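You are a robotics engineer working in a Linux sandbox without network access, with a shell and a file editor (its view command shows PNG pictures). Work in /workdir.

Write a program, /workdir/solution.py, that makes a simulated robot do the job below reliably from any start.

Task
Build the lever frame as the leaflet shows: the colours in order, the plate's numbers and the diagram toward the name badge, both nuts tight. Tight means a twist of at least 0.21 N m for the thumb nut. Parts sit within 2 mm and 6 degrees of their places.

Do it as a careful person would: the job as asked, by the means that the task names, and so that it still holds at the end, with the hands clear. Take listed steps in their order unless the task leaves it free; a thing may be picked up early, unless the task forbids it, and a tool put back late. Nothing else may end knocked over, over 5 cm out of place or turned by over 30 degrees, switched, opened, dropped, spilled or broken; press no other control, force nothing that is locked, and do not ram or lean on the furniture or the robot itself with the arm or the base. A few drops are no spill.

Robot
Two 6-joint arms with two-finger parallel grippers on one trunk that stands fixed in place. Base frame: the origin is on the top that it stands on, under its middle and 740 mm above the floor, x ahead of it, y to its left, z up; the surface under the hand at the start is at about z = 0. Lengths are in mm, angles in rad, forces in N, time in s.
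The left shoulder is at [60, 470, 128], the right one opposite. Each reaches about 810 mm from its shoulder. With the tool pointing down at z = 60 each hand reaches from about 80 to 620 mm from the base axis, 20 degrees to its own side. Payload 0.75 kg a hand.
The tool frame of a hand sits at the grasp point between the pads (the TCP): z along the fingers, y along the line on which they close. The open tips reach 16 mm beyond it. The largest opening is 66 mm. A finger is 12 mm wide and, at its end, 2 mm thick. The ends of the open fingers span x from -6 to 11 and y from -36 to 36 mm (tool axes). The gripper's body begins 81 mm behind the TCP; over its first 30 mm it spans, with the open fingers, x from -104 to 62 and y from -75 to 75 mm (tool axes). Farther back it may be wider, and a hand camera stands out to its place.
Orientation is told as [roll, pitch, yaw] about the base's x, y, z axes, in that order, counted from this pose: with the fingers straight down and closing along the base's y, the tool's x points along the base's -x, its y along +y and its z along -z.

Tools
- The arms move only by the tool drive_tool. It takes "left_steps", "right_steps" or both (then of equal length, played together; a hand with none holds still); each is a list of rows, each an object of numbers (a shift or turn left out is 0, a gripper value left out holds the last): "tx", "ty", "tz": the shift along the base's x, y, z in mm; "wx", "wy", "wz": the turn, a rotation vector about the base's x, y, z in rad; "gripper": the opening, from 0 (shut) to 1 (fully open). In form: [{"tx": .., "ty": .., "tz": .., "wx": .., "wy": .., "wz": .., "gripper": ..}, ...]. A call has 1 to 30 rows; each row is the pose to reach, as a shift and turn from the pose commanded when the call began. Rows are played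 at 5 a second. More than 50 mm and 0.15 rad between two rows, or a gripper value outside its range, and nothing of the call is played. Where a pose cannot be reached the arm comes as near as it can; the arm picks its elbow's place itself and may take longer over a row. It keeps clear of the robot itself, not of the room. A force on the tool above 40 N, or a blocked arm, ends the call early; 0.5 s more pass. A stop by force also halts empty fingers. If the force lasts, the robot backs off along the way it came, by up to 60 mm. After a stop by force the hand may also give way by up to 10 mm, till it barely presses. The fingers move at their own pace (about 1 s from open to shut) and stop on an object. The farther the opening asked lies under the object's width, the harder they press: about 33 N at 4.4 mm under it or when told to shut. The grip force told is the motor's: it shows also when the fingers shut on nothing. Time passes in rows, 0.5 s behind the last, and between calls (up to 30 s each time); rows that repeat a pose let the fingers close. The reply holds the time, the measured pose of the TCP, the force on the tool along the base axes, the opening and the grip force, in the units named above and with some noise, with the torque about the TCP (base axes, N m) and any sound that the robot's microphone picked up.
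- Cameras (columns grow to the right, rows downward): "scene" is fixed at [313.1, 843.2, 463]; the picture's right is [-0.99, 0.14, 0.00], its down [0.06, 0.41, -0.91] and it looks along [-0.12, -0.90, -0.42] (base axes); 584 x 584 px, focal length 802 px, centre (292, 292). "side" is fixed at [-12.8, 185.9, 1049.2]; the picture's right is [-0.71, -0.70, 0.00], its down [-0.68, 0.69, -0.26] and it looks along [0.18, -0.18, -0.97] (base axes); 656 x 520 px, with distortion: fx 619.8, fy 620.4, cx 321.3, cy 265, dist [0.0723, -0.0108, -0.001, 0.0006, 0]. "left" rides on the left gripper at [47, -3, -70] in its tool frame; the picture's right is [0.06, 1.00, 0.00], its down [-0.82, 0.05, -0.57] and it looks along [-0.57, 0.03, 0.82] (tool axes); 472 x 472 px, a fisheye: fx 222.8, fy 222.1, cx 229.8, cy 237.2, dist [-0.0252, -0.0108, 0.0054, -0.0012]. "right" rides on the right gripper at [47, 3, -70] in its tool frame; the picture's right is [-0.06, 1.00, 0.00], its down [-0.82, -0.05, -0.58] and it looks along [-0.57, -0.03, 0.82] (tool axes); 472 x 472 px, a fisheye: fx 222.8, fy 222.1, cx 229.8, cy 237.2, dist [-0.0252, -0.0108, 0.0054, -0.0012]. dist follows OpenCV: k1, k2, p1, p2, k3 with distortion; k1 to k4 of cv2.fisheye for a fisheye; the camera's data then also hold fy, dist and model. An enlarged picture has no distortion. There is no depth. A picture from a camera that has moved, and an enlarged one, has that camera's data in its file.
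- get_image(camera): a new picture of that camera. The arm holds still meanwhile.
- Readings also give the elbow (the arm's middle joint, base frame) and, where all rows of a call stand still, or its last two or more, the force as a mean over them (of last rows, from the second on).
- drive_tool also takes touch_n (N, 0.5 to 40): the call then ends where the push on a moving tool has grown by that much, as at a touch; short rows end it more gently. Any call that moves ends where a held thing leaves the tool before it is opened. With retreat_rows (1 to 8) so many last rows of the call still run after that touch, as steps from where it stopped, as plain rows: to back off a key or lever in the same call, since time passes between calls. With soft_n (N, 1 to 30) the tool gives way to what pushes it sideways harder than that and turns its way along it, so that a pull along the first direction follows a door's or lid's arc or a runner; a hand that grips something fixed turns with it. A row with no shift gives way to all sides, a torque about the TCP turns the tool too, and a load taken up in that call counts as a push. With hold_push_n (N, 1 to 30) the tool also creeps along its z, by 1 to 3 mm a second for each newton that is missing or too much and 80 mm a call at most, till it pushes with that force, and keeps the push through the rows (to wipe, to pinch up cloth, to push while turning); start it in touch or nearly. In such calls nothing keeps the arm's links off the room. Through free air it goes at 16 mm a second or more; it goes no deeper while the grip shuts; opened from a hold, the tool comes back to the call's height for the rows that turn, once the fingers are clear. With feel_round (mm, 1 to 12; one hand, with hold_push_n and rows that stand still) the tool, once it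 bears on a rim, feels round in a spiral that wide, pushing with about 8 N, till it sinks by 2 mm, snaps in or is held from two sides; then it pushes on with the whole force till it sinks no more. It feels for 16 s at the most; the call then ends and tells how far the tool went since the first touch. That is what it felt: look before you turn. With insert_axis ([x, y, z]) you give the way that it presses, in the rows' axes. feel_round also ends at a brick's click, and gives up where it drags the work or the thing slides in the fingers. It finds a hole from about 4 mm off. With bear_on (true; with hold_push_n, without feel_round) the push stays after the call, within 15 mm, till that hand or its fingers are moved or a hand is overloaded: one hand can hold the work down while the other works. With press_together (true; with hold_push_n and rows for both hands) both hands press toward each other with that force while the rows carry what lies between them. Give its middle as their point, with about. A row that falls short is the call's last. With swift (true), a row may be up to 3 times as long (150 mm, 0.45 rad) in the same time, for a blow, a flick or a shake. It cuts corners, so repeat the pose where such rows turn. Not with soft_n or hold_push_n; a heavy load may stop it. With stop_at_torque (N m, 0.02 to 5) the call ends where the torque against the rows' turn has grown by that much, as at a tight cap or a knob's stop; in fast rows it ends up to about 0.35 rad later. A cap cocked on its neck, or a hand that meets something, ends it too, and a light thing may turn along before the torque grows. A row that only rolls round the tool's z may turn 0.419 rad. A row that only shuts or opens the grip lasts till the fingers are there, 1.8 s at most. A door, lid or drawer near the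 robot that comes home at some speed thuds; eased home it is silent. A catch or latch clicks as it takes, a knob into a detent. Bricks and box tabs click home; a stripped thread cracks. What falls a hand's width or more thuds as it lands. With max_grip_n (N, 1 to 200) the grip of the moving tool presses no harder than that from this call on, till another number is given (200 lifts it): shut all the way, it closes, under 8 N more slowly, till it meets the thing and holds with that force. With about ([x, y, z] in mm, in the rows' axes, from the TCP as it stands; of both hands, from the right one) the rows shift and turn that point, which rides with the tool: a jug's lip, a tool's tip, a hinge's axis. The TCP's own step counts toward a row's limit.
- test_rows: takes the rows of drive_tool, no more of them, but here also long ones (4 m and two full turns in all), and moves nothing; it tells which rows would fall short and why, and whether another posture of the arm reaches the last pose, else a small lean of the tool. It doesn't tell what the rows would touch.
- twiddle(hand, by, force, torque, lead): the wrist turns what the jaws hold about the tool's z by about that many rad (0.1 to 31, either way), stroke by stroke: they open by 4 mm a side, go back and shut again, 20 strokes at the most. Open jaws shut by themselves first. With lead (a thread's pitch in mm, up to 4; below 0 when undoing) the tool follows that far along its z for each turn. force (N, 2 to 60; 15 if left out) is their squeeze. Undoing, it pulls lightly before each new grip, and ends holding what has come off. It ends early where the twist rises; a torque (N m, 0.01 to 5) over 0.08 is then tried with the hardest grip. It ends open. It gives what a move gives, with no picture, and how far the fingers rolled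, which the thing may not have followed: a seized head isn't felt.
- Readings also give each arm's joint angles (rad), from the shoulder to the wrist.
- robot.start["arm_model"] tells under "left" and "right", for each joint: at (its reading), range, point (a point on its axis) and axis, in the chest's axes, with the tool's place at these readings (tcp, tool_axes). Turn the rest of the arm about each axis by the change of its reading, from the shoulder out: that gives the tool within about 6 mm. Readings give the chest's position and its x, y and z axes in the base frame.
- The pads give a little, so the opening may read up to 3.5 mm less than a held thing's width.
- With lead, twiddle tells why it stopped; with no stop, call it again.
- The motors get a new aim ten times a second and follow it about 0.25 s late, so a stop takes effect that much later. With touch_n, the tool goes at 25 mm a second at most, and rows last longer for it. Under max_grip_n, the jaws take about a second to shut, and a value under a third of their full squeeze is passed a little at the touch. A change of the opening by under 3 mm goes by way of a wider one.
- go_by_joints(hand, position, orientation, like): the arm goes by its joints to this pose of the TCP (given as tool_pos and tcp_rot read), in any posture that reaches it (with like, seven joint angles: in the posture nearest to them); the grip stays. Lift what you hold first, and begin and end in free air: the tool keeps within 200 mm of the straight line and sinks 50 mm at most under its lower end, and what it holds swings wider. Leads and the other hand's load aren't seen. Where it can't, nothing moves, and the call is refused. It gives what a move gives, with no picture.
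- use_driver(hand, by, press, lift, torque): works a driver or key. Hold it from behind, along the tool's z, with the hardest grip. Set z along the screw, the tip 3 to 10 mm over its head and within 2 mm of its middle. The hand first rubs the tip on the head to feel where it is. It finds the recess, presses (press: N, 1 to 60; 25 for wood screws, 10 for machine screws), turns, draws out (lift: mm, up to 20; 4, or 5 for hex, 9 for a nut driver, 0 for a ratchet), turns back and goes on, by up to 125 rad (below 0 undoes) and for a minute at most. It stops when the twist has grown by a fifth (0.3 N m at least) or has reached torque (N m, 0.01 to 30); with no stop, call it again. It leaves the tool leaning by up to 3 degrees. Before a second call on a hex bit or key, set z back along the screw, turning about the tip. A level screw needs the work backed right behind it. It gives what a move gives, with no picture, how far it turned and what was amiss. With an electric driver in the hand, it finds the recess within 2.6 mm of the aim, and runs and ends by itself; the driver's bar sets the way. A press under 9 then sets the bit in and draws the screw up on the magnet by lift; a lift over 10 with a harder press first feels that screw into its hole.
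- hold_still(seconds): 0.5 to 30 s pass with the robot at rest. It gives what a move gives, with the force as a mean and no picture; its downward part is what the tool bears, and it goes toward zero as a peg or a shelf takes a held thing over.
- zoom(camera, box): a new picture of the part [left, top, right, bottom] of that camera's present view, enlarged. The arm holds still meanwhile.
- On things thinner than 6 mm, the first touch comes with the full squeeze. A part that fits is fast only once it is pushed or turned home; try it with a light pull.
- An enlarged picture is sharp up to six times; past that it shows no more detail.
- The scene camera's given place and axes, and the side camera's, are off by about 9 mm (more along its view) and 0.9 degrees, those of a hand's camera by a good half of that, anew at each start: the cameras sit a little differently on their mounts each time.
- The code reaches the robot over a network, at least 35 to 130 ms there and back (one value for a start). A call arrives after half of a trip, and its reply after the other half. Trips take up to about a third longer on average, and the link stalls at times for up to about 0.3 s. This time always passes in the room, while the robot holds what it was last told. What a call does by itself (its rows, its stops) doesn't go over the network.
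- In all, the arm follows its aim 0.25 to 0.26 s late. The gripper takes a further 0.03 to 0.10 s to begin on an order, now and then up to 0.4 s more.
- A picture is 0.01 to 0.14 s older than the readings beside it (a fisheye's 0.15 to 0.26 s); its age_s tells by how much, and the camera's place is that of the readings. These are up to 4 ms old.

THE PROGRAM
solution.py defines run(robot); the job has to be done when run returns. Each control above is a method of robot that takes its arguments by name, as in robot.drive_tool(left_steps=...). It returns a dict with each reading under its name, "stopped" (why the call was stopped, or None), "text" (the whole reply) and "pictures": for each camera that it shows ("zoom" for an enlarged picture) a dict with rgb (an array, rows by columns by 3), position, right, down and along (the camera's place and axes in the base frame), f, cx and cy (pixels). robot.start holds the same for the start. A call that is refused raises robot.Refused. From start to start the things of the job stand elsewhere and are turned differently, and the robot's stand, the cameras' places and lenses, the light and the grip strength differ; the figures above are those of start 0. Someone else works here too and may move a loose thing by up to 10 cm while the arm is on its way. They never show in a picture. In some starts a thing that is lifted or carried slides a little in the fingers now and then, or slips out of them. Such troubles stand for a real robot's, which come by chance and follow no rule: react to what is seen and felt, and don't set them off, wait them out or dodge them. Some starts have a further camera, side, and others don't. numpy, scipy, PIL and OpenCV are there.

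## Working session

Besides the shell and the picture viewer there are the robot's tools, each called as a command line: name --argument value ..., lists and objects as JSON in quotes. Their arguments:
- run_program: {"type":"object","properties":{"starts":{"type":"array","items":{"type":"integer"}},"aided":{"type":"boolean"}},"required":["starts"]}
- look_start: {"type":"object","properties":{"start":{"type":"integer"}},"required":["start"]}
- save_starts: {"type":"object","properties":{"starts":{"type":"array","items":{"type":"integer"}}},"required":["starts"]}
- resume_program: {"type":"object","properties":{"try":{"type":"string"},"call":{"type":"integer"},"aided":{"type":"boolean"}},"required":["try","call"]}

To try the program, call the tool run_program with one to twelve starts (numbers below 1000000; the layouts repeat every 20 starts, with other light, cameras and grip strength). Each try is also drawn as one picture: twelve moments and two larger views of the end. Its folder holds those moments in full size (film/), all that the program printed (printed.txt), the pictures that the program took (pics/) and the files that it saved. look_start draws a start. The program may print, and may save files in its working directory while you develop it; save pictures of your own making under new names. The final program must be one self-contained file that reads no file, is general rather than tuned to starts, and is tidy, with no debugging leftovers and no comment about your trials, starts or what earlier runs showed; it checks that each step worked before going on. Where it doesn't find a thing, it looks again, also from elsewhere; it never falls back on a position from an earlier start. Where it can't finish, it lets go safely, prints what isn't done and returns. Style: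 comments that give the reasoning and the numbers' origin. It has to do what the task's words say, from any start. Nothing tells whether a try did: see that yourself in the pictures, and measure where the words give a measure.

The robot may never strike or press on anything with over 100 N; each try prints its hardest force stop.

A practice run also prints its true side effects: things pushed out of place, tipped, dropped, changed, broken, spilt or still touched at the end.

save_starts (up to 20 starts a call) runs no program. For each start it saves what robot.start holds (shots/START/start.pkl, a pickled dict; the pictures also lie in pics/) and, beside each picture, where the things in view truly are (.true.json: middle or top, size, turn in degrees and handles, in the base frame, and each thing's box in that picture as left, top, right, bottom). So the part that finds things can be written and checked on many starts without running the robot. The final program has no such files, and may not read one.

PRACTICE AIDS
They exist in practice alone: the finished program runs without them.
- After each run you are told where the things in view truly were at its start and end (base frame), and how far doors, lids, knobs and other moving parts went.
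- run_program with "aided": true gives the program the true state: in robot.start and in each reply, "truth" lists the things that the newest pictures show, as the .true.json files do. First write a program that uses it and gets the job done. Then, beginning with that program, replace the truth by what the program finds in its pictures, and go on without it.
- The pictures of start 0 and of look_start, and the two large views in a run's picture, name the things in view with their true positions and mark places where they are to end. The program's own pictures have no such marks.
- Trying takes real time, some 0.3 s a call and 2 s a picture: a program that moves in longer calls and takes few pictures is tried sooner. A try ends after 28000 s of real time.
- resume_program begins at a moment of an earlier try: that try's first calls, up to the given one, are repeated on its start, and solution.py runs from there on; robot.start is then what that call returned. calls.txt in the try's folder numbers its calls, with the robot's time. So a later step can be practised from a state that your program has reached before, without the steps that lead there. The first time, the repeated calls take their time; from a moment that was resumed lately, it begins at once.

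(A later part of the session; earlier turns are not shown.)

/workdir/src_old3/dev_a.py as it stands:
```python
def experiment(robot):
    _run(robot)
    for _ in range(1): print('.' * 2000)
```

```bash
cd /workdir && cat src/p4_bench.py && cat src/p5_watch.py
```

```text
# ----------------------------------------------------------------------------------------------
# The bench: where the things are, and the ways between them
# ----------------------------------------------------------------------------------------------

QUARTER = np.pi / 2


class Part:
    def __init__(self, name, shape, place):
        self.name, self.shape = name, shape
        self.carrier, self.local = None, place  # the hand or base it goes with, and its pose there
        self.fell = False                       # if so, it is looked for lying any way

    @property
    def pose(self):
        return self.carrier.pose @ self.local if self.carrier else self.local

    @pose.setter
    def pose(self, place):
        self.local = inverse(self.carrier.pose) @ place if self.carrier else place

    def goes_with(self, carrier):
        place, self.carrier = self.pose, carrier
        self.pose = place


def heights(shape, place):
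    return apply(place, shape.hull)[:, 2]


def headroom(tool):
    """How far the hand's body is over the table. Beyond the bare strip in front of the robot, only
    the fingers may go down among the boards' pegs and rims, which are 14 mm high."""
    hull = hand_shape(WIDEST).hull
    body = apply(tool, hull[hull[:, 2] < -40])
    return (body[:, 2] - 14 * (body[:, 0] > 160)).min()


class Bench:
    def __init__(self, robot):
        self.robot = robot
        self.arms = self.left, self.right = Arm(robot, "left"), Arm(robot, "right")
        self.known = []                         # the parts that have been seen, and not missed since

    def other(self, arm):
        return self.right if arm is self.left else self.left

    def load(self, arm):
        return next((part for part in self.known if part.carrier is arm), None)

    def blockers(self, but=None):
        solids = [part.shape.solids_at(part.pose) for part in self.known if part is not but]
        return np.concatenate([NOTHING] + solids)

    def room(self, arm, tool, gap, but=()):
        """How far the hand at this pose, and what it holds, stay from everything but these things."""
        shape, load = hand_shape(round(gap)), self.load(arm)
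        bodies = [(shape, tool)] + ([(load.shape, tool @ load.local)] if load else [])
        others = [(part.shape, part.pose) for part in self.known if part not in (load, *but)]
        others += [(LEAFLET, np.eye(4)), (COLUMN, np.eye(4))]
        others += [(hand_shape(WIDEST), hand.read) for hand in self.arms if hand not in (arm, *but)]
        gaps = [clearance(*body, *other) for body in bodies for other in others]
        return min(gaps + [headroom(tool)] + [heights(*body).min() for body in bodies[1:]])

    def in_the_clear(self, arm, tool, gap):
        """This pose, raised if need be till the hand and its load are out from among the levers."""
        above = (raised(tool, height) for height in range(0, 150, 10))
        return next((place for place in above if self.room(arm, place, gap) > 7), tool)

    def travel(self, arm, target, grip=None):
        """Takes the hand there by the shortest way that keeps 15 mm off all things."""
        start, gap = arm.pose, max(arm.gap, grip or 0)
        ends = [(end[:3, 3], self.room(arm, end, gap)) for end in (start, target)]

        @functools.cache
        def passes(i, j):
            poses, k = line(spots[i], spots[j], 5, 0.04), 0
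            while k < len(poses):
                # Near its ends the way cannot be freer than they are.
                need = min(15, *(room - 3 + 0.1 * np.linalg.norm(poses[k][:3, 3] - end)
                                 for end, room in ends))
                spare = self.room(arm, poses[k], gap) - need
                if spare < 0:
                    return False
                k += 1 + int(spare / 10)
            return True

        # Ways lead over things, or along the free strip between the work and the robot.
        aside = 130 if arm is self.left else -130
        spots = [start, target]
        for end in (start, target):
            rises = [0] + [z - end[2, 3] for z in range(80, 290, 34) if z > end[2, 3] + 10]
            spots += [pose((x, y, z)) @ end for x, y in ((0, 0), (-80, 0), (-80, aside), (0, aside))
                      for z in rises if (x or y or z) and (not x or end[0, 3] + x > 140)]
        places = np.array([spot[:3, 3] for spot in spots])
        costs = np.linalg.norm(places[:, None] - places, axis=2) + 60      # corners take time too
        reaches = functools.cache(lambda i: i < 2 or arm.reaches(spots[i]))
        while True:
            before = dijkstra(costs, indices=0, return_predecessors=True)[1]
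            if before[1] < 0:
                raise Trouble(f"the {arm.side} hand finds no free way")
            way = [1]
            while way[0]:
                way.insert(0, before[way[0]])
            for i, j in zip(way, way[1:]):
                if not reaches(j):
                    costs[:, j] = np.inf
                    break
                if not passes(i, j):
                    costs[i, j] = np.inf
                    break
            else:
                return arm.move(*[spots[i] for i in way[1:]], grip=grip, rest=2)

    def park(self, arm):
        """High over the board on its own side, the hand is out of the other one's way."""
        place = hand_at(290, 310 if arm is self.left else -310, 225)
        if np.linalg.norm(difference(place, arm.pose)[:3]) > 40:
            self.travel(arm, place)

    def back_off(self, arm):
        """Straight up is the way out of every socket and stud, and over whatever has fallen."""
        here = arm.pose
        for rise in np.arange(205 - here[2, 3], 10, -20):
            if arm.reaches(raised(here, rise)):
                return arm.move(raised(here, rise), pace=10)

# ----------------------------------------------------------------------------------------------
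# Finding the parts, and keeping an eye on them
# ----------------------------------------------------------------------------------------------

PAD_X = 3.7                     # the middle of the fingertips, in tool axes
ROUND_SHAPES = (PILLAR, NUT)
# The leaflet's levers 1 to 6, and their paint's red, green and blue as a share of the table's.
PAINTS = {"yellow": (0.98, 0.79, 0.20), "red": (0.80, 0.25, 0.22), "blue": (0.33, 0.42, 0.70),
          "black": (0.29, 0.29, 0.30), "brown": (0.52, 0.36, 0.25), "white": (1.00, 1.00, 1.00)}
# How a part that has toppled lies on the table.
TOPPLED = {LEVER: [pose((-17 * s, 0, 8.9), (0, s * QUARTER, 0)) for s in (1, -1)]
           + [pose((0, 17 * s, 21.8), (s * QUARTER, 0, 0)) for s in (1, -1)],
           PILLAR: [pose((-17, 0, 8.95), (0, QUARTER, 0))]}
# Where a hand looks from: mm from the middle of what it looks at, and its yaw. The fingers hide a
# third of the view, and another third each time.
LOOKOUTS = [(25, 0, 0), (-30, 0, 0), (0, 45, -1.1), (0, -45, 1.1), (75, 0, 0)]


def level(place, z):
    return standing(place[0, 3], place[1, 3], z, yaw_of(place))


def at_rest(view, shape, seen, z, within):
    """A pose as seen, less the picture's errors if that leaves it upright, or at height z as well.

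    One picture tells the distance worst, so the shape gets to that height along the line of sight."""
    if tilt_of(seen) > 0.07:
        return seen
    middle = apply(seen, shape.hull.mean(0))
    sight, rise = middle - view.camera[:3, 3], z - seen[2, 3]
    if abs(rise) < within:
        middle = middle + sight * rise / min(sight[2], -0.5 * np.linalg.norm(sight))
    return standing(*middle, yaw_of(seen)) @ pose(-shape.hull.mean(0))


def surroundings(points, place, margin=8):
    """A box round a part's points. Enlarged more than this, rounded edges are too broad to find."""
    low, high = points.min(0), points.max(0)
    x, y = ((min(low[i], -16) - margin, max(high[i], 16) + margin) for i in (0, 1))
    return corners(place, x, y, (low[2], high[2]))


def doubt(shape, sideways, height, tilt):
    """The spread for a fit. Its ends being off tells a shape's yaw; a pillar shows no yaw at all."""
    yaw = {PILLAR: 0.001, NUT: 0.12}.get(shape, 0.4 * sideways / np.abs(shape.hull[:, :2]).max())
    return np.array([sideways, sideways, height, tilt, tilt, yaw])


def paint_of(view, place, blockers):
    """The name of a lever's colour, if its block and stem show one of the leaflet's."""
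    spots = [(x, y, z) for x in (-5, 0, 5) for y in np.linspace(-17, 17, 6) for z in (17, 29)]
    spots = apply(place, spots + [(0, -2, z) for z in range(40, 86, 5)])
    # The spots lie inside the lever, so that they stay on it if its pose is a little off. Of its
    # own solids only the handle, which is of bare steel, counts as being in the way.
    solids = np.concatenate([LEVER.solids_at(place)[2:], blockers, view.blockers])
    pixels = view.pixels(spots)
    pixels = pixels[view.shows(spots, pixels) & ~hidden(view.camera[:3, 3], spots, solids)]
    if len(pixels) < 12:
        return None
    light = view.image.sum(2)
    low, high = np.percentile(light, (70, 92))          # the view's lighter part is mostly table
    white = np.median(view.image[(light > low) & (light < high)], 0)
    paint = np.median(view.colours(pixels), 0).clip(0) / white

    def distance(name):
        off = np.log((paint + 0.06) / np.add(PAINTS[name], 0.06))
        return np.linalg.norm(off - 0.7 * off.mean())   # shade changes brightness more than hue

    name = min(PAINTS, key=distance)
    return name if distance(name) < 0.23 else None      # the two nearest paints are 0.47 apart


class Watch(Bench):
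    def __init__(self, robot):
        super().__init__(robot)
        # Till a part is seen, its pose only says where to begin looking: the base is in front of
        # the robot, the levers' board on the left and the fittings' board on the right.
        left, right = (standing(x, y, BOARD_TOP, -QUARTER) for x, y in ((265, 320), (225, -285)))
        self.base = Part("base", BASE, standing(280, 45, 0, -QUARTER))
        self.levers = [Part(f"{paint} lever", LEVER, left) for paint in PAINTS]
        self.pillars = [Part("pillar", PILLAR, right) for _ in range(2)]
        self.nuts = [Part("nut", NUT, right) for _ in range(2)]
        self.plate, self.diagram = Part("plate", PLATE, right), Part("diagram", DIAGRAM, right)

    def look(self, arm, points=None):
        view, other = arm.look(points), self.other(arm)
        hand = hand_shape(round(other.gap)).solids_at(other.pose)
        view.blockers = np.concatenate([view.blockers, hand])
        return view

    def base_in(self, view):
        """The base's best fit in a view from above, wherever it stands within 110 mm."""
        yaws = yaw_of(self.base.pose) + np.radians(np.arange(-30, 31, 5))
        rests = [standing(0, 0, z) for z in (-12, 12)]      # an arm not yet calibrated errs as much
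        guesses = search(view, BASE, rests, self.base.pose[:2, 3], 110, yaws, most=4)
        fits = [fit([view], BASE, guess, [6, 6, 12, 0.06, 0.06, 0.03], starts=2) for guess in guesses]
        return max(fits, key=lambda seen: seen.count, default=Fit(self.base.pose))

    def survey(self):
        """Calibrates both arms on the base, which each of them looks at from four sides or more."""
        fingers, sightings = [], []
        for arm in self.arms:
            self.park(arm)
            shape = fingers_shape(arm.gap)
            shape.solids = NOTHING
            view = View(arm.look().lens, arm.told_mount)
            seen = fit([view], shape, np.eye(4), [5, 4, 7, 0.008, 0.008, 0.008])
            seen.pose = inverse(arm.told_mount) @ seen.pose
            arm.mount = inverse(seen.pose)
            fingers.append(seen)
        for arm, side in zip(self.arms, (1, -1)):
            own = []
            for x, y, z, yaw in ((300, 130, 210, 0), (270, 70, 150, -1.57), (290, 0, 150, 0),
                                 (220, 40, 180, 0.79), (240, 90, 200, -0.6), (310, 30, 200, 0.4)):
                if len(own) < 4:
                    arm.move(hand_at(x, 20 + side * y, z, side * yaw), rest=2)
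                    view = arm.look()
                    seen = self.base_in(view)
                    seen.pose = inverse(view.camera) @ seen.pose
                    if seen.support > 0.7:
                        own.append((arm, arm.joints, seen))
            self.park(arm)
            if len(own) < 3:
                raise Trouble(f"the {arm.side} hand does not see the base")
            sightings += own
        self.base.pose, misfits = calibrate(self.arms, fingers, sightings)
        say('survey', np.round(misfits.max(), 1), [round(float(f.support), 2) for f in fingers + [s[2] for s in sightings]], np.round(xyzw(self.base.pose), 1))
        if misfits.max() > 6:                   # a false sighting; true ones stay within 3 sigmas
            del sightings[misfits.argmax()]
            self.base.pose, misfits = calibrate(self.arms, fingers, sightings)
        if misfits.max() > 6:
            raise Trouble("the views of the base disagree")
        self.known.append(self.base)

    def lookouts(self, middle):
        """Takes an empty hand to one place after another over this spot, and then all over the
        table, and yields it and the middle of what it sees. At 205 mm it passes over everything."""
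        elsewhere = [np.array([x, y]) for x in (170, 350) for y in range(-400, 401, 160)]
        elsewhere.sort(key=lambda spot: np.linalg.norm(spot - middle))
        tours = [(middle, lookout) for lookout in LOOKOUTS] + [(spot, LOOKOUTS[0]) for spot in elsewhere]
        for spot, (x, y, yaw) in tours:
            tool = hand_at(max(spot[0] + x, 190), spot[1] + y, 205, yaw)
            for arm in self.arms[::1 if spot[1] > 0 else -1]:
                if not self.load(arm) and arm.reaches(tool):
                    self.park(self.other(arm))
                    if self.room(arm, tool, WIDEST) > 10:
                        self.travel(arm, tool, WIDEST)
                        yield arm, spot
                        break

    def vacant(self, shape, place):
        """Whether a shape could be there, or would take up the room of a known part."""
        core = apply(place, 0.8 * shape.hull + 0.2 * shape.hull.mean(0))
        solids = self.blockers()
        return (solids[..., :3] @ core.T + solids[..., 3:] < 0).all(1).any(0).mean() < 0.1

    def which(self, view, parts, place):
        """The one of these parts, all of one shape, that this pose in the view can be."""
        parts = [part for part in parts if part not in self.known]
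        if parts and parts[0].shape is LEVER:
            paint = paint_of(view, place, self.blockers())
            parts = [part for part in parts if part.name == f"{paint} lever"]
        return parts[0] if parts and self.vacant(parts[0].shape, place) else None

    def spot(self, arm, view, middle, parts, fallen):
        """Notes those of these parts, all of one shape, that are guessed in the whole view and
        borne out by an enlarged one."""
        shape, blockers = parts[0].shape, self.blockers()
        z = PLATE_REST if shape is PLATE else BOARD_TOP
        if fallen:                              # on the table or a board, the base, or the plate
            floors = (3, 20, 58) if shape in ROUND_SHAPES else (3, 20)
            rests = [raised(rest, floor) for rest in [np.eye(4)] + TOPPLED.get(shape, []) for floor in floors]
            yaws, spread = np.arange(0, 360, 10), doubt(shape, 3, 4, 0.08)
        else:
            rests, spread = [standing(0, 0, z)], doubt(shape, 3, 3, 0.005)
            yaws = np.arange(-130, -49, 10 if shape is LEVER else 5)
        if shape is NUT or shape is PILLAR and not fallen:
            yaws = [0, 10, 20]
        guesses = search(view, shape, rests, middle, 175, np.radians(yaws), blockers,
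                         10 + 2 * len(parts), lambda place: self.vacant(shape, place))
        fits = [fit([view], shape, guess, spread, blockers, starts=2) for guess in guesses]
        tried, proved = [], []
        for guess in sorted(fits, key=lambda guess: guess.shown - 2 * guess.count):     # hits less misses
            if (guess.support > 0.45 and len(tried) < len(parts) + (4 if fallen else 2)
                    and all(apart(guess.pose, other, shape) for other in tried)
                    and self.which(view, parts, guess.pose)):
                tried.append(guess.pose)
                close = self.look(arm, surroundings(shape.hull, guess.pose))
                seen = fit([close], shape, guess.pose, spread * [0.6, 0.6, 1, 1, 1, 1], blockers)
                if fallen and shape not in ROUND_SHAPES:    # front and back differ in a few edges
                    turned = fit([close], shape, seen.pose @ standing(0, 0, 0, np.pi), spread, blockers)
                    say('     turned', round(seen.support, 2), round(turned.support, 2))
                    seen = max(seen, turned, key=lambda one: one.support)
                say('   spot', parts[0].name.split()[-1], int(fallen), round(guess.support, 2), round(guess.count), '->', round(seen.support, 2), round(seen.weakest, 2), round(seen.count), np.round(xyzw(seen.pose)))
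                # Along the rim of a board or of a sheet, a shape's edges fit one way only.
                if seen.weakest > 0.45 and seen.count > 30:
                    proved.append(seen)
        for seen in sorted(proved, key=lambda seen: -seen.support):
            place = at_rest(view, shape, seen.pose, z, 3 if fallen else 12)
            part = self.which(view, parts, place)
            if part:
                say('FOUND', part.name, np.round(xyzw(place), 1))
                part.carrier, part.pose, part.fell = None, place, False
                self.known.append(part)

    def find(self, parts):
        """Looks for parts that lie near each other, till all are found."""
        missing = [part for part in parts if part not in self.known]
        if not missing:
            return
        for k, (arm, middle) in enumerate(self.lookouts(missing[0].pose[:2, 3])):
            view = self.look(arm)
            # The big shapes go first, since they hide others. A part that is not known to have
            # fallen gets two looks as an upright one, before any way of lying counts.
            for fallen in (False, True):
                for shape in (DIAGRAM, PLATE, LEVER, PILLAR, NUT):
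                    alike = [part for part in missing if part.shape is shape and part not in self.known
                             and (part.fell == fallen or fallen and k >= 2)]
                    if alike:
                        self.spot(arm, view, middle, alike, fallen)
            missing = [part for part in missing if part not in self.known]
            if not missing:
                return
        raise Lost("not found: " + ", ".join(part.name for part in missing))

    def find_base(self):
        for arm, _ in self.lookouts(self.base.pose[:2, 3]):
            seen = self.base_in(self.look(arm))
            say('BASE', round(seen.support, 2), np.round(xyzw(seen.pose), 1))
            if seen.support > 0.6:
                self.base.pose = level(seen.pose, 0)
                return self.known.append(self.base)
        raise Lost("not found: base")

    def miss(self, part, why):
        self.known.remove(part)
        raise Trouble(f"the {part.name} {why}")

    def refit(self, views, part, guess, spread, pivot=(0, 0, 0)):
        """A part's fit near guess, or five times as far off if it fits clearly better there."""
        blockers = self.blockers(part)
        seen = fit(views, part.shape, guess, spread, blockers, pivot)
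        if seen.support < 0.88:
            farther = fit(views, part.shape, guess, 5 * np.array(spread), blockers, pivot)
            if farther.support > seen.support + 0.08:
                say('   wide', round(seen.support, 2), round(farther.support, 2))
                return farther
        return seen

    def glance(self, arm, part):
        """A close look at a part that nothing holds. Notes where it is, and returns the fit."""
        close = self.look(arm, surroundings(part.shape.hull, part.pose))
        spread = doubt(part.shape, 2, 2.5, 0.003 if tilt_of(part.pose) < 0.01 else 0.02)
        seen = self.refit([close], part, part.pose, spread)
        say('check', part.name, round(seen.support, 2), np.round(xyzw(inverse(part.pose) @ seen.pose), 1))
        if seen.support > 0.55:
            # From above, the height of a tall thing is seen badly, and hardly matters.
            within = max(2.5, part.shape.hull[:, 2].max() / 12)
            part.pose = at_rest(close, part.shape, seen.pose, part.pose[2, 3], within)
        return seen

    def locate_base(self, views, near):
        """Notes where the base is; the fit is to be best near this point."""
        pivot = apply(inverse(self.base.pose), near) * [1, 1, 0]
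        seen = self.refit(views, self.base, level(self.base.pose, 0),
                          [1.5, 1.5, 1, 0.003, 0.003, 0.006], pivot)
        say('   base', round(seen.support, 2), round(seen.shown), np.round(xyzw(inverse(self.base.pose) @ seen.pose), 1))
        if seen.shown < 40:                     # the plate can hide nearly all of it
            return
        if seen.support < 0.45:
            self.miss(self.base, "is not where it was")
        self.base.pose = seen.pose

    def sight(self, arm, mark=None, eye=None):
        """Notes how the held part sits in the fingers, and where the base is if mark is a point of it.

        eye: the hand that looks, if it is the other one."""
        part, eye = self.load(arm), eye or arm
        # The part can slide on the pads and swing about the line between them, but hardly otherwise.
        across = np.abs(part.local[1, :3]) > 0.7
        spread = np.r_[np.where(across, 0.4, 1.0), np.where(across, 0.03, 0.007)]
        if part.shape in ROUND_SHAPES:
            spread[5] = doubt(part.shape, 1, 1, 1)[5]
        pads = apply(inverse(part.local), (PAD_X, 0, TIPS - 3))
        hull = part.shape.hull
        for margin in (8, 35):
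            points = surroundings(hull[hull[:, 2] < 40] if eye is arm else hull, part.pose, margin)
            if mark is not None:
                points = np.vstack([points, corners(self.base.pose @ pose(mark), *[span(8)] * 3)])
            close = self.look(eye, points)
            seen = self.refit([close], part, part.pose, spread * (1 + (eye is not arm)), pads)
            say('sight', part.name, round(seen.support, 2), np.round(xyzw(inverse(part.pose) @ seen.pose), 1), arm.gap)
            if seen.support > 0.5:
                part.pose = seen.pose
                if mark is not None:
                    self.locate_base([close, self.look(eye)], part.pose[:3, 3])
                return
        raise Trouble(f"the {part.name} is not seen in the fingers")

    def height(self, part, place=None):
        """How high the highest point of a part's foot is on the base."""
        foot = part.shape.hull * [1, 1, 0]
        return apply(inverse(self.base.pose) @ (part.pose if place is None else place), foot)[:, 2].max()

    def confirm(self, eye, part, seat, within):
        """Looks whether a part that was let go sits at seat on the base. Returns how much higher it is."""
        close = self.look(eye, surroundings(part.shape.hull, self.base.pose @ seat))
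        self.locate_base([close, self.look(eye)], part.pose[:3, 3])
        place, spread = self.base.pose @ seat, doubt(part.shape, 0.5, 2, 0)
        spread[3:5] = np.minimum(1 / np.abs(part.shape.hull[:, 1::-1]).max(0), 0.02)
        seen = self.refit([close], part, place, spread)
        off = apply(inverse(place), seen.pose[:3, 3])
        say('CONFIRM', part.name, round(seen.support, 2), np.round(xyzw(inverse(place) @ seen.pose), 1), round(self.height(part, seen.pose) - seat[2, 3], 1))
        if seen.support < 0.5:
            self.miss(part, "is not seen in its place")
        if self.height(part, seen.pose) > seat[2, 3] + within or np.linalg.norm(off[:2]) > 3:
            part.pose = seen.pose
            raise Trouble(f"the {part.name} does not sit in its place")
        part.carrier, part.local = self.base, seat
        return off[2]
```

```bash
cd /workdir && cat src/p6_handle.py
```

```text
# ----------------------------------------------------------------------------------------------
# Taking a part, however it has come to lie, and getting over mishaps
# ----------------------------------------------------------------------------------------------

TWELVE = np.arange(12) * np.pi / 6
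# The hold for fitting a shape: the tool's pose in its axes, and its width between the fingers.
HOLDS = {
    LEVER: (hand_at(0, PAD_X - 2, 97, QUARTER), 6),
    PILLAR: (hand_at(PAD_X, 0, PILLAR_TOP + 3), 18),
    # Off its middle, so that the camera comes down beyond the last lever.
    PLATE: (hand_at(55, 0, TIPS - 2, np.pi), 50),
    NUT: (hand_at(PAD_X, 0, TIPS + 2.5), 29),
    # It hangs from its middle; the hand leans, or the wrist would not reach as far as the groove.
    DIAGRAM: (pose((15, 0, DIAGRAM_TOP - 4), (0, 0.5, 0)) @ hand_at(0, 0, 0, np.pi), 5)}
# Where else the fingertips can take a shape: a point of it, and each yaw with the width there.
PINCHES = {
    LEVER: ((0, -2, 55), [(0, 11), (QUARTER, 6), (np.pi, 11), (-QUARTER, 6)]),
    PILLAR: ((0, 0, 22), [(yaw, 18) for yaw in TWELVE]),
    PLATE: ((0, 0, 3), [(0, 50), (np.pi, 50)]),
    NUT: ((0, 0, 9), [(yaw, 29) for yaw in TWELVE]),
    DIAGRAM: ((0, 0, DIAGRAM_TOP - 15), [(0, 5), (np.pi, 5)])}
# Spots on the bare strip of table between the robot and the work; both hands reach the first ones.
SPARE_SPOTS = [(165, 15), (150, -50), (150, 80), (135, 150), (135, -100), (110, 210), (110, -170),
               (110, 280), (110, -250), (95, 100), (95, -70)]


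def holds(shape):
    tool, width = HOLDS[shape]
    return [(standing(0, 0, 0, yaw) @ tool, width) for yaw in (TWELVE if shape in ROUND_SHAPES else [0])]


def pinches(shape, leans):
    """Makeshift holds, with the hand leaning either way and the tips 5 mm beyond the point."""
    point, sides = PINCHES[shape]
    return [(standing(*point, yaw) @ pose(turn=(0, way * lean, 0)) @ hand_at(PAD_X, 0, TIPS - 5), width)
            for yaw, width in sides for lean in leans for way in (1, -1)]


@functools.cache
def grasps_by_rank(shape):
    """First the holds for fitting. Then those that can stand the part on the table: at 0.8 rad the
    hand leans as much on taking a lying part as on standing it up. Last, those that only move it."""
    standing_up = [pinch for pinch in pinches(shape, (0.1, 0.35, 0.8, 0.92))
                   if headroom(pose((-200, 0, 0)) @ pinch[0]) > 2]
    return holds(shape), standing_up, pinches(shape, (1.25, QUARTER))


class Handling(Watch):
    def worth(self, arm, tool, gap, part, least):
        """How handy this pose of the hand is; -inf if it leans too far or has less room than least."""
        if tool[2, 2] > -0.55 or abs(tool[2, 1]) > 0.4:
            return -np.inf
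        room = self.room(arm, tool, gap, (part, self.other(arm)))       # that one will step aside
        if room <= least:
            return -np.inf
        return min(room, 12) - 3 * abs(roll_of(tool)) - 8 * tool[2, 2] - 30 * abs(tool[2, 1])

    def choose(self, arm, part, place, grasps, least=-3):
        """The handiest of these grasps of a part at place, with its width and the fingers' opening."""
        floor = heights(part.shape, place).min()
        for spare in (22, 10):                  # between two levers there is room for 10 mm only
            options = []
            for grasp, width in grasps:
                tool, opening = place @ grasp, min(width + spare, WIDEST)
                if floor < PLATE_REST - 6:      # on a flat surface, the tips stay just above it
                    tips = corners(tool, span(5, PAD_X), [0], [TIPS])
                    tool = raised(tool, max(0, floor + 1 - tips[:, 2].min()))
                options.append((self.worth(arm, tool, opening, part, least), tool, width, opening))
            for worth, tool, width, opening in sorted(options, key=lambda option: -option[0]):
                if worth > -np.inf and arm.reaches(tool) and arm.reaches(raised(tool, 50)):
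                    return inverse(place) @ tool, width, opening
        return None

    def take(self, arm, part, ranks=3):
        """Picks a part up with the best grasp there is, with this hand if it can, and returns which."""
        places = [part.pose]
        if part.shape is PILLAR and tilt_of(part.pose) > 1:             # its two ends are alike
            places.append(part.pose @ pose((0, 0, PILLAR_TOP), (np.pi, 0, 0)))
        for grasps in grasps_by_rank(part.shape)[:ranks]:
            for hand, place in itertools.product((arm, self.other(arm)), places):
                choice = self.choose(hand, part, place, grasps)
                if choice:
                    part.pose = place
                    self.pick(hand, part, *choice)
                    return hand
        return None

    def pick(self, arm, part, grasp, width, opening):
        self.park(self.other(arm))
        over = heights(part.shape, part.pose).max() - apply(part.pose @ grasp, (0, 0, TIPS))[2]
        self.travel(arm, self.in_the_clear(arm, raised(part.pose @ grasp, over + 18), opening), opening)
        if self.glance(arm, part).support <= 0.55:
            self.miss(part, "is not where it was")
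        tool = part.pose @ grasp
        arm.move(pose((0, 0, arm.pose[2, 3] - tool[2, 3])) @ tool, raised(tool, over), tool, pace=12)
        arm.settle(tool, 0.9)
        arm.grip(0)
        say('gap', arm.gap, np.round(xyzw(inverse(tool) @ arm.pose), 1))
        if not width - 3.5 < arm.gap < width + 2:           # the pads give by up to 3.5 mm
            self.miss(part, f"is {width} mm wide, but the fingers closed to {arm.gap:.0f} mm")
        part.goes_with(arm)
        # The fingers draw the part into their middle.
        part.local[1, 3] -= apply(part.local, apply(grasp, (0, 0, TIPS)))[1]
        here = arm.pose
        arm.move(raised(here, 16), pace=6, rest=0)          # gently off its peg or out of its rim
        arm.move(self.in_the_clear(arm, raised(here, 32), arm.gap), pace=20)

    def hold(self, arm):
        """The tool's pose in the axes of the part that it holds."""
        part = self.load(arm)
        grasp = inverse(part.local)
        if part.shape in ROUND_SHAPES:          # however a round part is turned, the hand is not
            grasp = standing(0, 0, 0, -roll_of(grasp)) @ grasp
        return grasp

    def let_go(self, arm, wider, rise):
        self.load(arm).goes_with(None)
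        arm.grip(min(arm.gap + wider, WIDEST))
        if rise:
            arm.move(raised(arm.pose, rise), pace=12)

    def spare_place(self, arm, taker, spots):
        """Where to put the held part, upright if it can be, so that taker gets a better hold of it."""
        part = self.load(arm)
        fitting, standing_up, _ = grasps_by_rank(part.shape)
        rests = [(np.eye(4), fitting)] + [(rest, standing_up) for rest in TOPPLED.get(part.shape, [])]
        grasp = inverse(part.local)
        for rest, wanted in rests:
            if part.shape in ROUND_SHAPES and abs(rest[2, 2]) < 0.5:    # it lies on any of its sides
                rest = min((rest @ standing(0, 0, 0, yaw) for yaw in TWELVE), key=lambda m: (m @ grasp)[2, 2])
            for spot in spots:
                places = [standing(*spot, 0, yaw) @ rest for yaw in TWELVE]
                options = [(self.worth(arm, raised(place @ grasp, 8), arm.gap + 16, None, 7), place)
                           for place in places]
                for worth, place in sorted(options, key=lambda option: -option[0]):
                    if worth > -np.inf and arm.reaches(place @ grasp):
                        part.carrier, local = None, part.local
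                        fits = not taker or self.choose(taker, part, place, wanted, 4)
                        part.carrier, part.local = arm, local
                        if fits:
                            return place
        raise Trouble(f"there is no room to put the {part.name} down")

    def set_down(self, arm, taker, spots=SPARE_SPOTS):
        part = self.load(arm)
        self.park(self.other(arm))
        place = self.spare_place(arm, taker, spots)

        def at(z):
            return raised(place, z) @ inverse(part.local)

        self.travel(arm, at(35))
        if taker:                               # with none, the part is only to be got rid of
            self.sight(arm)
        arm.move(at(5), pace=12)
        arm.settle(at(5), 2, tries=2)
        arm.move(at(-1.5), touching=True, pace=2)
        top = heights(part.shape, place).max() - apply(arm.pose, (0, 0, TIPS))[2]
        self.let_go(arm, 16, top + 25)
        part.pose = pose((*(part.pose - place)[:2, 3], 0)) @ place

    def loose_neighbours(self, part, within):
        """The parts near this one that are neither held nor fitted, the nearest first."""
        def distance(other):
            return clearance(part.shape, part.pose, other.shape, other.pose)

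        return sorted((other for other in self.known if other.carrier is None
                       and other not in (part, self.base) and distance(other) < within), key=distance)

    def make_way(self, arm, part):
        """The hand is 160 mm wide, so to get at a part among others it puts the nearest one aside."""
        spots = sorted(SPARE_SPOTS, key=lambda spot: -np.linalg.norm(spot - part.pose[:2, 3]))
        for other in self.loose_neighbours(part, 110):
            hand = other.shape is not PLATE and self.take(arm, other, ranks=1)
            if hand:
                return self.set_down(hand, hand, spots)
        self.miss(part, "lies where no hand can get at it")

    def fetch(self, arm, part):
        """Gets the part into this hand, in the hold for fitting it. If it lies out of the hand's
        reach, as the left stud's parts do, or has toppled, it goes by way of the table."""
        for _ in range(9):
            if part.carrier is arm:
                off = difference(self.hold(arm), HOLDS[part.shape][0])
                if np.linalg.norm(off[:3]) < 20 and np.linalg.norm(off[3:]) < 0.2:
                    return self.park(self.other(arm))
            for hand in self.arms:
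                if self.load(hand):
                    self.set_down(hand, arm if part.carrier is hand else hand)
            self.find([part])
            if not self.take(arm, part):
                self.make_way(arm, part)
        raise Trouble(f"the {arm.side} hand gets no good hold of the {part.name}")

    def free_fingers(self, arm):
        """Notes whether the hand has lost its part, and backs it off, open if it is empty."""
        arm.note(self.robot.hold_still(seconds=0.5))
        load = self.load(arm)
        if load and arm.gap < 1.5:
            load.goes_with(None)
            load.fell = True
            self.known.remove(load)
        if not self.load(arm) and arm.gap < WIDEST - 10:
            arm.grip(arm.gap + 10)
        self.back_off(arm)

    def recover(self, part):
        """After a mishap with this part: frees the hands, and looks at what may have moved."""
        for arm in self.arms:
            self.free_fingers(arm)
        if self.base not in self.known:
            self.find_base()
        if part.carrier in self.arms:
            return
        # What fell may have knocked others over, and the stop for it comes some 130 mm late.
        near, gone = self.loose_neighbours(part, 200 if part.fell else 80), []
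        for arm, _ in itertools.islice(self.lookouts(part.pose[:2, 3]), bool(near)):
            gone = [other for other in near if 0 < self.glance(arm, other).support <= 0.4]
        for other in gone:
            self.known.remove(other)
            other.fell = part.fell
        self.find([part] + gone)
```

```bash
cd /workdir && cat src/p7_steps.py && cat src/hooks.py && cat build.py && cat src/dev_a.py
```

```text
# ----------------------------------------------------------------------------------------------
# The leaflet's steps
# ----------------------------------------------------------------------------------------------

PLATE_Z = SLAB_TOP + PILLAR_TOP
NUT_Z = PLATE_Z + PLATE_TOP
THREAD_START = 65.0             # a nut slides this far down its stud before the thread takes it
LEDGE = 57.5                    # under its thread the stud is thicker, and a hole can catch there
STROKE = np.pi / 6              # either way; any farther and the fingers meet the end lever
# The wrist's own friction reads as 0.02 to 0.07 N m, and the hardest grip slips at 0.35 to 0.5.
SEATED = 0.135                  # N m: more than a free nut takes
TIGHT = 0.33                    # N m: the 0.21 asked, that friction, and twice the reading's noise


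class Job(Handling):
    def dip_in(self, arm, eye, part, seat, corner, mouth, lean, way):
        """Sockets and groove have under 0.5 mm of play and no chamfer, and the arm is good to 1 mm.
        So the part leans, dips its lowest corner in, slides it into the mouth's corner, and stands up.

        way: the corner's places, in mm inward of and above the mouth's corner, and the lean's share."""
        inward, mark = -np.sign(corner), apply(seat, mouth)

        def at(x, y, z, share):
            dipped = pose(np.add(mouth, [x * inward[0], y * inward[1], z]), share * np.radians(lean))
            return self.base.pose @ seat @ dipped @ pose(np.negative(corner)) @ self.hold(arm)

        self.travel(arm, at(*way[0]))
        if eye is not arm:
            self.travel(eye, self.base.pose @ pose((-60, -85, 225), (0.7, 0, 0)) @ hand_at(0, 0, 0, QUARTER), WIDEST)
            self.sight(arm, mark, eye)
        for _ in range(4):
            arm.move(at(2, 2, 9, 1), pace=10)
            self.sight(arm, mark, eye)
            arm.move(at(2, 2, 3, 1), pace=5)
            arm.settle(at(2, 2, 3, 1), 0.8, apply(part.local, corner), turn=0.015 if eye is arm else 0.008)
            arm.move(*[at(*place) for place in way[1:]], at(-0.5, -0.5, -mouth[2] - 0.5, 0),
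                     touching=True, pace=1.5)
            self.sight(arm, mark, eye)
            say('SEAT', part.name, np.round(xyzw(inverse(self.base.pose @ seat) @ part.pose), 1))
            if self.height(part) < SLAB_TOP + 6:            # on the rim it would be 12 mm up
                self.let_go(arm, 9, 50)
                return self.confirm(eye, part, seat, 4)
            arm.move(at(0, 0, 6, 0), touching=True, pace=5)
        raise Trouble(f"the {part.name} does not go in")

    def set_lever(self, lever, x):
        self.fetch(self.left, lever)
        way = [(12, 0, 24, 0.5), (2, 2, -2.5, 1), (-2, -2, -5, 1), (-1.5, -1.5, -9, 0.5)]
        self.dip_in(self.left, self.left, lever, standing(x, ROW_Y, SLAB_TOP), (-9, -22, 0),
                    (-9.3, -22.3, GRID_TOP - SLAB_TOP), (3, -4.5, 0), way)

    def set_diagram(self, diagram):
        """The hand that holds the diagram sees it edge-on, so the other one watches from the front.
        It swings in the fingers if its foot drags, so it goes to one wall after the other."""
        self.fetch(self.right, diagram)
        way = [(2, 0, 24, 0.5), (3, 2, -2.5, 1), (3, -2, -4, 1), (2, -0.3, -5, 1), (-2, -0.3, -6, 1),
               (-2, -0.5, -9, 0.9)]
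        self.dip_in(self.right, self.left, diagram, standing(0, GROOVE_Y, SLAB_TOP), (80, 6, 0),
                    (80.4, 6.4, GROOVE_TOP - SLAB_TOP), (-6, 3, 0), way)

    def over(self, arm, axis):
        """A function that gives the hand's pose for the held part at a height on this axis of the base."""
        return lambda z, x=0, y=0: self.base.pose @ axis @ pose((x, y, z)) @ self.hold(arm)

    def slip_on(self, arm, axis, top, mark, lookout):
        """Lines the held part's holes up over what ends at height top, and slips it on by 8 mm.

        lookout: how far above and beside that the part is while the camera takes aim."""
        part, at = self.load(arm), self.over(arm, axis)
        for _ in range(6):
            arm.move(at(top + lookout[0], lookout[1]), pace=10)
            self.sight(arm, mark)
            arm.move(at(top + 3), pace=5)
            arm.settle(at(top + 3), 0.5, part.local[:3, 3], turn=0.006 if part.shape is PLATE else 0.015)
            say('over', np.round(xyzw(inverse(self.base.pose @ axis) @ part.pose), 1))
            arm.move(at(top - 8), touching=True, pace=1.5)
            self.sight(arm)
            say('ON', np.round(xyzw(inverse(self.base.pose @ axis) @ part.pose), 1), round(self.height(part) - top, 1))
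            if self.height(part) < top - 3:
                return
            arm.move(at(top + 6), touching=True, pace=5)
        raise Trouble(f"the {part.name} does not slip on")

    def pass_ledge(self, arm, axis):
        """Lowers the held part to the plate's height, 5 mm under the ledge; if it catches, stirs it."""
        part, at = self.load(arm), self.over(arm, axis)
        for radius in (0, 1.5, 2.5, 3.5):
            stir = [at(LEDGE - 3, radius * np.cos(a), radius * np.sin(a)) for a in TWELVE if radius]
            arm.move(*stir, at(PLATE_Z - 2), touching=True, pace=2)
            self.sight(arm)
            say('LEDGE', radius, np.round(xyzw(inverse(self.base.pose @ axis) @ part.pose), 1), round(self.height(part), 1))
            if self.height(part) < LEDGE - 2:
                return
        raise Trouble(f"the {part.name} catches on a stud")

    def stud(self, side):
        """The hand that works at a stud, and the stud's axes: its camera goes on the outer side."""
        arm = self.right if side > 0 else self.left
        return arm, standing(side * STUD_X, ROW_Y, 0, np.pi * (side > 0))

    def put_on_stud(self, part, side):
        arm, stud = self.stud(side)
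        self.fetch(arm, part)
        self.travel(arm, self.over(arm, stud)(STUD_TOP + 32, 12))
        # From 20 mm above and 12 mm aside, the camera sees the stud's top past the part.
        self.slip_on(arm, stud, STUD_TOP, apply(stud, (0, 0, STUD_TOP)), (20, 12))

    def set_pillar(self, pillar, side):
        arm, stud = self.stud(side)
        self.put_on_stud(pillar, side)
        self.pass_ledge(arm, stud)
        arm.move(self.over(arm, stud)(SLAB_TOP - 1), touching=True, pace=4)
        self.let_go(arm, 12, 45)
        self.confirm(arm, pillar, raised(stud, SLAB_TOP), 5)

    def set_plate(self, plate):
        arm, row, top = self.right, standing(0, ROW_Y, 0), SLAB_TOP + LEVER_TOP
        handles = row @ pose((0, 2, 0))         # the middle of the levers' handles and catches
        mark = (STUD_X, ROW_Y, STUD_TOP)
        self.fetch(arm, plate)
        at = self.over(arm, handles)
        self.travel(arm, at(top + 22, 0, -30))          # right over the base, it hides all of it
        self.sight(arm, mark)
        self.slip_on(arm, handles, top, None, (9, 0))
        arm.move(at(top - 35, 0, -1), at(STUD_TOP + 12, 0, -2), touching=True, pace=4)
        self.slip_on(arm, row, STUD_TOP, mark, (8, 0))
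        self.pass_ledge(arm, row)
        self.let_go(arm, 12, 95)
        self.confirm(arm, plate, raised(row, PLATE_Z), 3)

    def set_nut(self, nut, side):
        arm, stud = self.stud(side)
        place = inverse(self.base.pose @ stud) @ nut.pose
        if nut.carrier in self.arms or np.linalg.norm(place[:2, 3]) > 5 or place[2, 3] > STUD_TOP - 3:
            self.put_on_stud(nut, side)
            self.let_go(arm, 11, 0)
            z = THREAD_START
        else:                                   # its thread may have taken, so it is not pulled off
            z = np.clip(place[2, 3], NUT_Z, THREAD_START)
            self.park(self.other(arm))
            above = self.base.pose @ stud @ raised(HOLDS[NUT][0], z + 25)
            self.travel(arm, self.in_the_clear(arm, above, 39), 39)
            arm.move(above, pace=10)
        self.tighten(arm, nut, stud, z + self.confirm(arm, nut, raised(stud, z), 4))

    def tighten(self, arm, nut, stud, z):
        """Runs the nut down with a light grip, which slips when it is home, and then tightens it.

        With a pitch of 1.25 mm it takes some 40 strokes; after every ten the hand takes aim anew."""
        def at(turn, height):
            return self.base.pose @ stud @ standing(0, 0, height, turn) @ hand_at(PAD_X - 0.5, 0, TIPS)

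        def run_down(tips):
            """Up to ten light strokes; whether the twist rose beyond the wrist's own friction."""
            aim = tips
            for _ in range(10):
                arm.twist(at(-STROKE, aim), grip=0, squeeze=12)
                say('   s', arm.torque, arm.gap, np.round(xyzw(inverse(at(-STROKE, tips)) @ arm.pose), 1))
                if arm.gap < 24:
                    raise Trouble("the nut is not between the fingers")
                if arm.torque > SEATED:
                    return True
                aim += 0.4 * difference(at(-STROKE, tips), arm.pose)[2]     # the hand creeps
                arm.twist(at(STROKE, aim), grip=39)
            return False

        def pull_tight(tips):
            """One stroke with the hardest grip, in steps that add 0.07 N m once the nut is seated."""
            for turn in np.arange(STROKE, -STROKE, -0.05):
                before = arm.torque
                arm.twist(at(turn, tips), grip=0 if turn == STROKE else None)
                say('   t', round(np.degrees(turn)), arm.torque, arm.gap, np.round(xyzw(inverse(at(turn, tips)) @ arm.pose), 1))
                if (before + arm.torque) / 2 > TIGHT:
                    return True
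            return False

        home = False
        for _ in range(16):
            tips = max(z, NUT_Z + 4)
            arm.move(at(STROKE, tips), pace=5, grip=39)
            arm.settle(at(STROKE, tips), 0.7)
            felt = (pull_tight if home else run_down)(tips)
            arm.grip(39)
            if home and felt:
                arm.move(raised(at(0, tips), 25), pace=10)
                return self.confirm(arm, nut, raised(stud, NUT_Z), 3)
            arm.twist(at(0, tips))
            sunk = -self.confirm(arm, nut, raised(stud, z), 4)
            z -= sunk
            say('nut z', round(z, 1))
            # The light grip may slip over the nut's corners unfelt, so its height counts as well:
            # ten strokes take a free nut down by 1.6 mm.
            home = not home and (felt or z < NUT_Z + 1.2 or sunk < 0.7)
        raise Trouble("the nut does not get tight")

    def take_stock(self):
        if self.base not in self.known:
            self.survey()
        self.known = [self.base]                # on a second try, one part may have passed for another
        self.find(self.levers)
        self.find([self.diagram, self.plate] + self.pillars + self.nuts)

    def steps(self):
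        """What the leaflet shows, in its order: each step's name, its method, the part and its place."""
        steps = [(f"the {lever.name}", self.set_lever, lever, x) for lever, x in zip(self.levers, SOCKET_X)]
        sides = (("left", -1), ("right", 1))
        for parts in (self.pillars, self.nuts):
            parts.sort(key=lambda part: -part.pose[1, 3])
        steps += [(f"the {name} pillar", self.set_pillar, p, side) for p, (name, side) in zip(self.pillars, sides)]
        steps += [("the plate", self.set_plate, self.plate)]
        steps += [(f"the {name} nut", self.set_nut, n, side) for n, (name, side) in zip(self.nuts, sides)]
        return steps + [("the diagram", self.set_diagram, self.diagram)]

    def manage(self, step, *arguments, tries=6):
        """Tries a step again and again, and returns whether it worked."""
        failed = 0
        while failed < tries:
            try:
                if failed and arguments:
                    self.recover(arguments[0])
                step(*arguments)
                return True
            except (Trouble, self.robot.Refused, np.linalg.LinAlgError) as trouble:
                print("Setback:", trouble)
                say('TROUBLE', trouble, report(self, *arguments[:1]))
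                failed += 3 if isinstance(trouble, Lost) else 1     # that was many looks already
        return False

    def withdraw(self):
        """Leaves both hands empty and clear of the work."""
        def empty(arm):
            self.free_fingers(arm)
            if self.load(arm):
                self.set_down(arm, None)

        for step, arm in itertools.product((empty, self.park), self.arms):
            self.manage(functools.partial(step, arm), tries=2)


def run(robot):
    job = Job(robot)
    stocked = job.manage(job.take_stock)
    steps = job.steps()
    while stocked and steps and job.manage(*steps[0][1:]):
        print("Fitted:", steps.pop(0)[0])
    job.withdraw()
    print("Not done: " + ", ".join(step[0] for step in steps) if steps else "The lever frame is built.")
# ---- development hooks ----
import pickle, base64, zlib, time, os, traceback
np.set_printoptions(precision=2, suppress=True, linewidth=170)
LOG = dict(fits=[], moves=[], looks=[], truth=[], notes=[], replies=[], pics=[])
T0, CAP = [time.time()], [3600]
class Spy:
    def __init__(s, robot, n=0):
        s.r, s.n, s.start, s.Refused, s.t, s.truth = robot, n, robot.start, robot.Refused, 0, {}
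        s.see(robot.start)
    def see(s, out):
        s.t = out.get('time', s.t)
        tr = out.get('truth')
        if tr:
            LOG['truth'].append((s.n, tr))
    def __getattr__(s, name):
        if name.startswith('__'): raise AttributeError(name)
        def call(**k):
            if time.time() - T0[0] > CAP[0]: raise RuntimeError('real-time cap')
            out = getattr(s.r, name)(**k); s.n += 1; s.see(out)
            for c, p in (out.get('pictures') or {}).items(): p['call'] = s.n; p['cam'] = c; LOG['pics'].append(s.n)
            if name not in ('zoom', 'get_image'):
                LOG['replies'].append((s.n, name, {a: b for a, b in k.items() if 'steps' not in a}, {a: b for a, b in out.items() if a not in ('pictures', 'truth', 'arm_model')}))
            return out
        return call
SPY = [None]
def shape_name(shape):
    return next((k for k, v in globals().items() if v is shape), None) or shape
def light(v):
    return ({k: x for k, x in v.lens.items() if k != 'rgb'}, v.camera, v.blockers)
_fit = fit
def fit(views, shape, guess, spread, blockers=NOTHING, pivot=(0, 0, 0), starts=4):
    f = _fit(views, shape, guess, spread, blockers, pivot, starts)
    name = shape_name(shape)
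    LOG['fits'].append(dict(views=[light(v) for v in views], shape=name if isinstance(name, str) else dict(name.__dict__), guess=guess, spread=spread, blockers=blockers, pivot=pivot, starts=starts,
                            pose=f.pose, support=f.support, count=f.count, weakest=f.weakest, information=f.information, n=SPY[0].n))
    return f
_move = Arm.move
def move(self, *a, **k):
    before = self.joints
    try: return _move(self, *a, **k)
    finally: LOG['moves'].append(dict(n=SPY[0].n, side=self.side, before=before, goal=self.goal, joints=self.joints, aim=self.solve(self.aim, self.joints), heading=self.heading, sag=self.sag, k=k,
                                      off=difference(self.pose, self.forward(self.goal + self.offsets)[0]), tool=self.pose))
Arm.move = move
_look = Arm.look
def look(self, points=None):
    v = _look(self, points)
    LOG['looks'].append(dict(n=SPY[0].n, side=self.side, view=light(v), joints=self.joints, gap=self.gap, tool=self.pose, mount=self.mount, offsets=self.offsets))
    return v
Arm.look = look
def freeze(o):
    if isinstance(o, Spy): return ('@spy',)
    if isinstance(o, Shape): return ('@shape', shape_name(o))
    if isinstance(o, dict): return {k: freeze(v) for k, v in o.items()}
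    if isinstance(o, list): return [freeze(v) for v in o]
    if isinstance(o, tuple): return ('@tuple', [freeze(v) for v in o])
    if type(o).__name__ in ('Arm', 'Job', 'Part', 'Fit'): return ('@obj', type(o).__name__, id(o), freeze(o.__dict__))
    if isinstance(o, np.ndarray) and o.dtype == np.uint8: return np.zeros_like(o)
    return o
def thaw(o, seen):
    if isinstance(o, tuple) and o and isinstance(o[0], str) and o[0][:1] == '@':
        if o[0] == '@spy': return SPY[0]
        if o[0] == '@tuple': return tuple(thaw(o[1], seen))
        if o[0] == '@shape': return globals()[o[1]]
        if o[2] not in seen:
            seen[o[2]] = x = object.__new__(globals()[o[1]]); x.__dict__.update(thaw(o[3], seen))
        return seen[o[2]]
    if isinstance(o, dict): return {k: thaw(v, seen) for k, v in o.items()}
    if isinstance(o, list): return [thaw(v, seen) for v in o]
    return o
def checkpoint(job, name):
    SPY[0].hold_still(seconds=0.5)
    pickle.dump((SPY[0].n, freeze(job)), open(f'ck_{name}.pkl', 'wb')); print('checkpoint', name, 'call', SPY[0].n, 't', SPY[0].t)
def restore():
    SPY[0].n, state = pickle.loads(zlib.decompress(base64.b64decode(CKPT)))
    job = thaw(state, {}); JOB.append(job)
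    for p in job.levers + job.pillars + job.nuts + [job.base, job.plate, job.diagram]: p.__dict__.setdefault('fell', False)
    return job
def say(*a): print(f'[{SPY[0].n} {SPY[0].t:.0f}s]', ' '.join(str(x) for x in a).replace('np.float64', '').replace('  ', ' ').replace('  ', ' '))
def xyzw(m): return np.r_[m[:3, 3], np.degrees(turn_of(m))]
JOB = []
_init = Bench.__init__
def init(self, robot): JOB.append(self); _init(self, robot)
Bench.__init__ = init
_run = globals().get('run')
def run(robot):
    SPY[0] = Spy(robot); t = T0[0] = time.time()
    try: experiment(SPY[0])
    except Exception:
        traceback.print_exc(limit=-3, file=__import__('sys').stdout)
        if JOB: pickle.dump((SPY[0].n, freeze(JOB[-1])), open('ck_fail.pkl', 'wb'))
    finally:
        pickle.dump(LOG, open('log.pkl', 'wb')); print('calls', SPY[0].n, 'time', SPY[0].t, 'real', round(time.time() - t))

def truth_now(word):
    seen = {}
    for n, tr in LOG['truth'][-3:]:
        for t in tr:
            if word in t['name']: seen[(t['name'], *np.round(t['centre'], -1))] = t
    return [(t['centre'], t['yaw'], t['tilt']) for t in seen.values()]
def report(job, part=None):
    if part is None: return ''
    checkpoint(job, 'trouble%d' % SPY[0].n)
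    return 'thought', np.round(xyzw(part.pose)), 'true', truth_now(part.name.split()[0]), 'base', truth_now('base')
_manage = Job.manage
def manage(self, step, *a, **k):
    if a: say('STEP', step.__name__, a[0].name)
    ok = _manage(self, step, *a, **k)
    if ok and a and (a[0] in (self.levers[-1], self.pillars[-1], self.plate, self.nuts[-1])): checkpoint(self, a[0].name.split()[-1])
    return ok
Job.manage = manage
"""python3 build.py            -> final solution.py
   python3 build.py X [ckpt]   -> dev build with hooks + src/dev_X.py (ckpt: a pickle to embed as CKPT)"""
import sys,glob,base64,zlib
parts=[open(f).read() for f in sorted(glob.glob('/workdir/src/p[0-9]*.py'))]
if len(sys.argv)>1:
    parts.append(open('/workdir/src/hooks.py').read())
    if len(sys.argv)>2: parts.append('CKPT=%r\n'%base64.b64encode(zlib.compress(open(sys.argv[2],'rb').read())))
    parts.append(open(f'/workdir/src/dev_{sys.argv[1]}.py').read())
src='\n'.join(parts); compile(src,'solution.py','exec'); open('/workdir/solution.py','w').write(src); print(len(src.splitlines()),'lines')
def experiment(robot):
    _run(robot)
```

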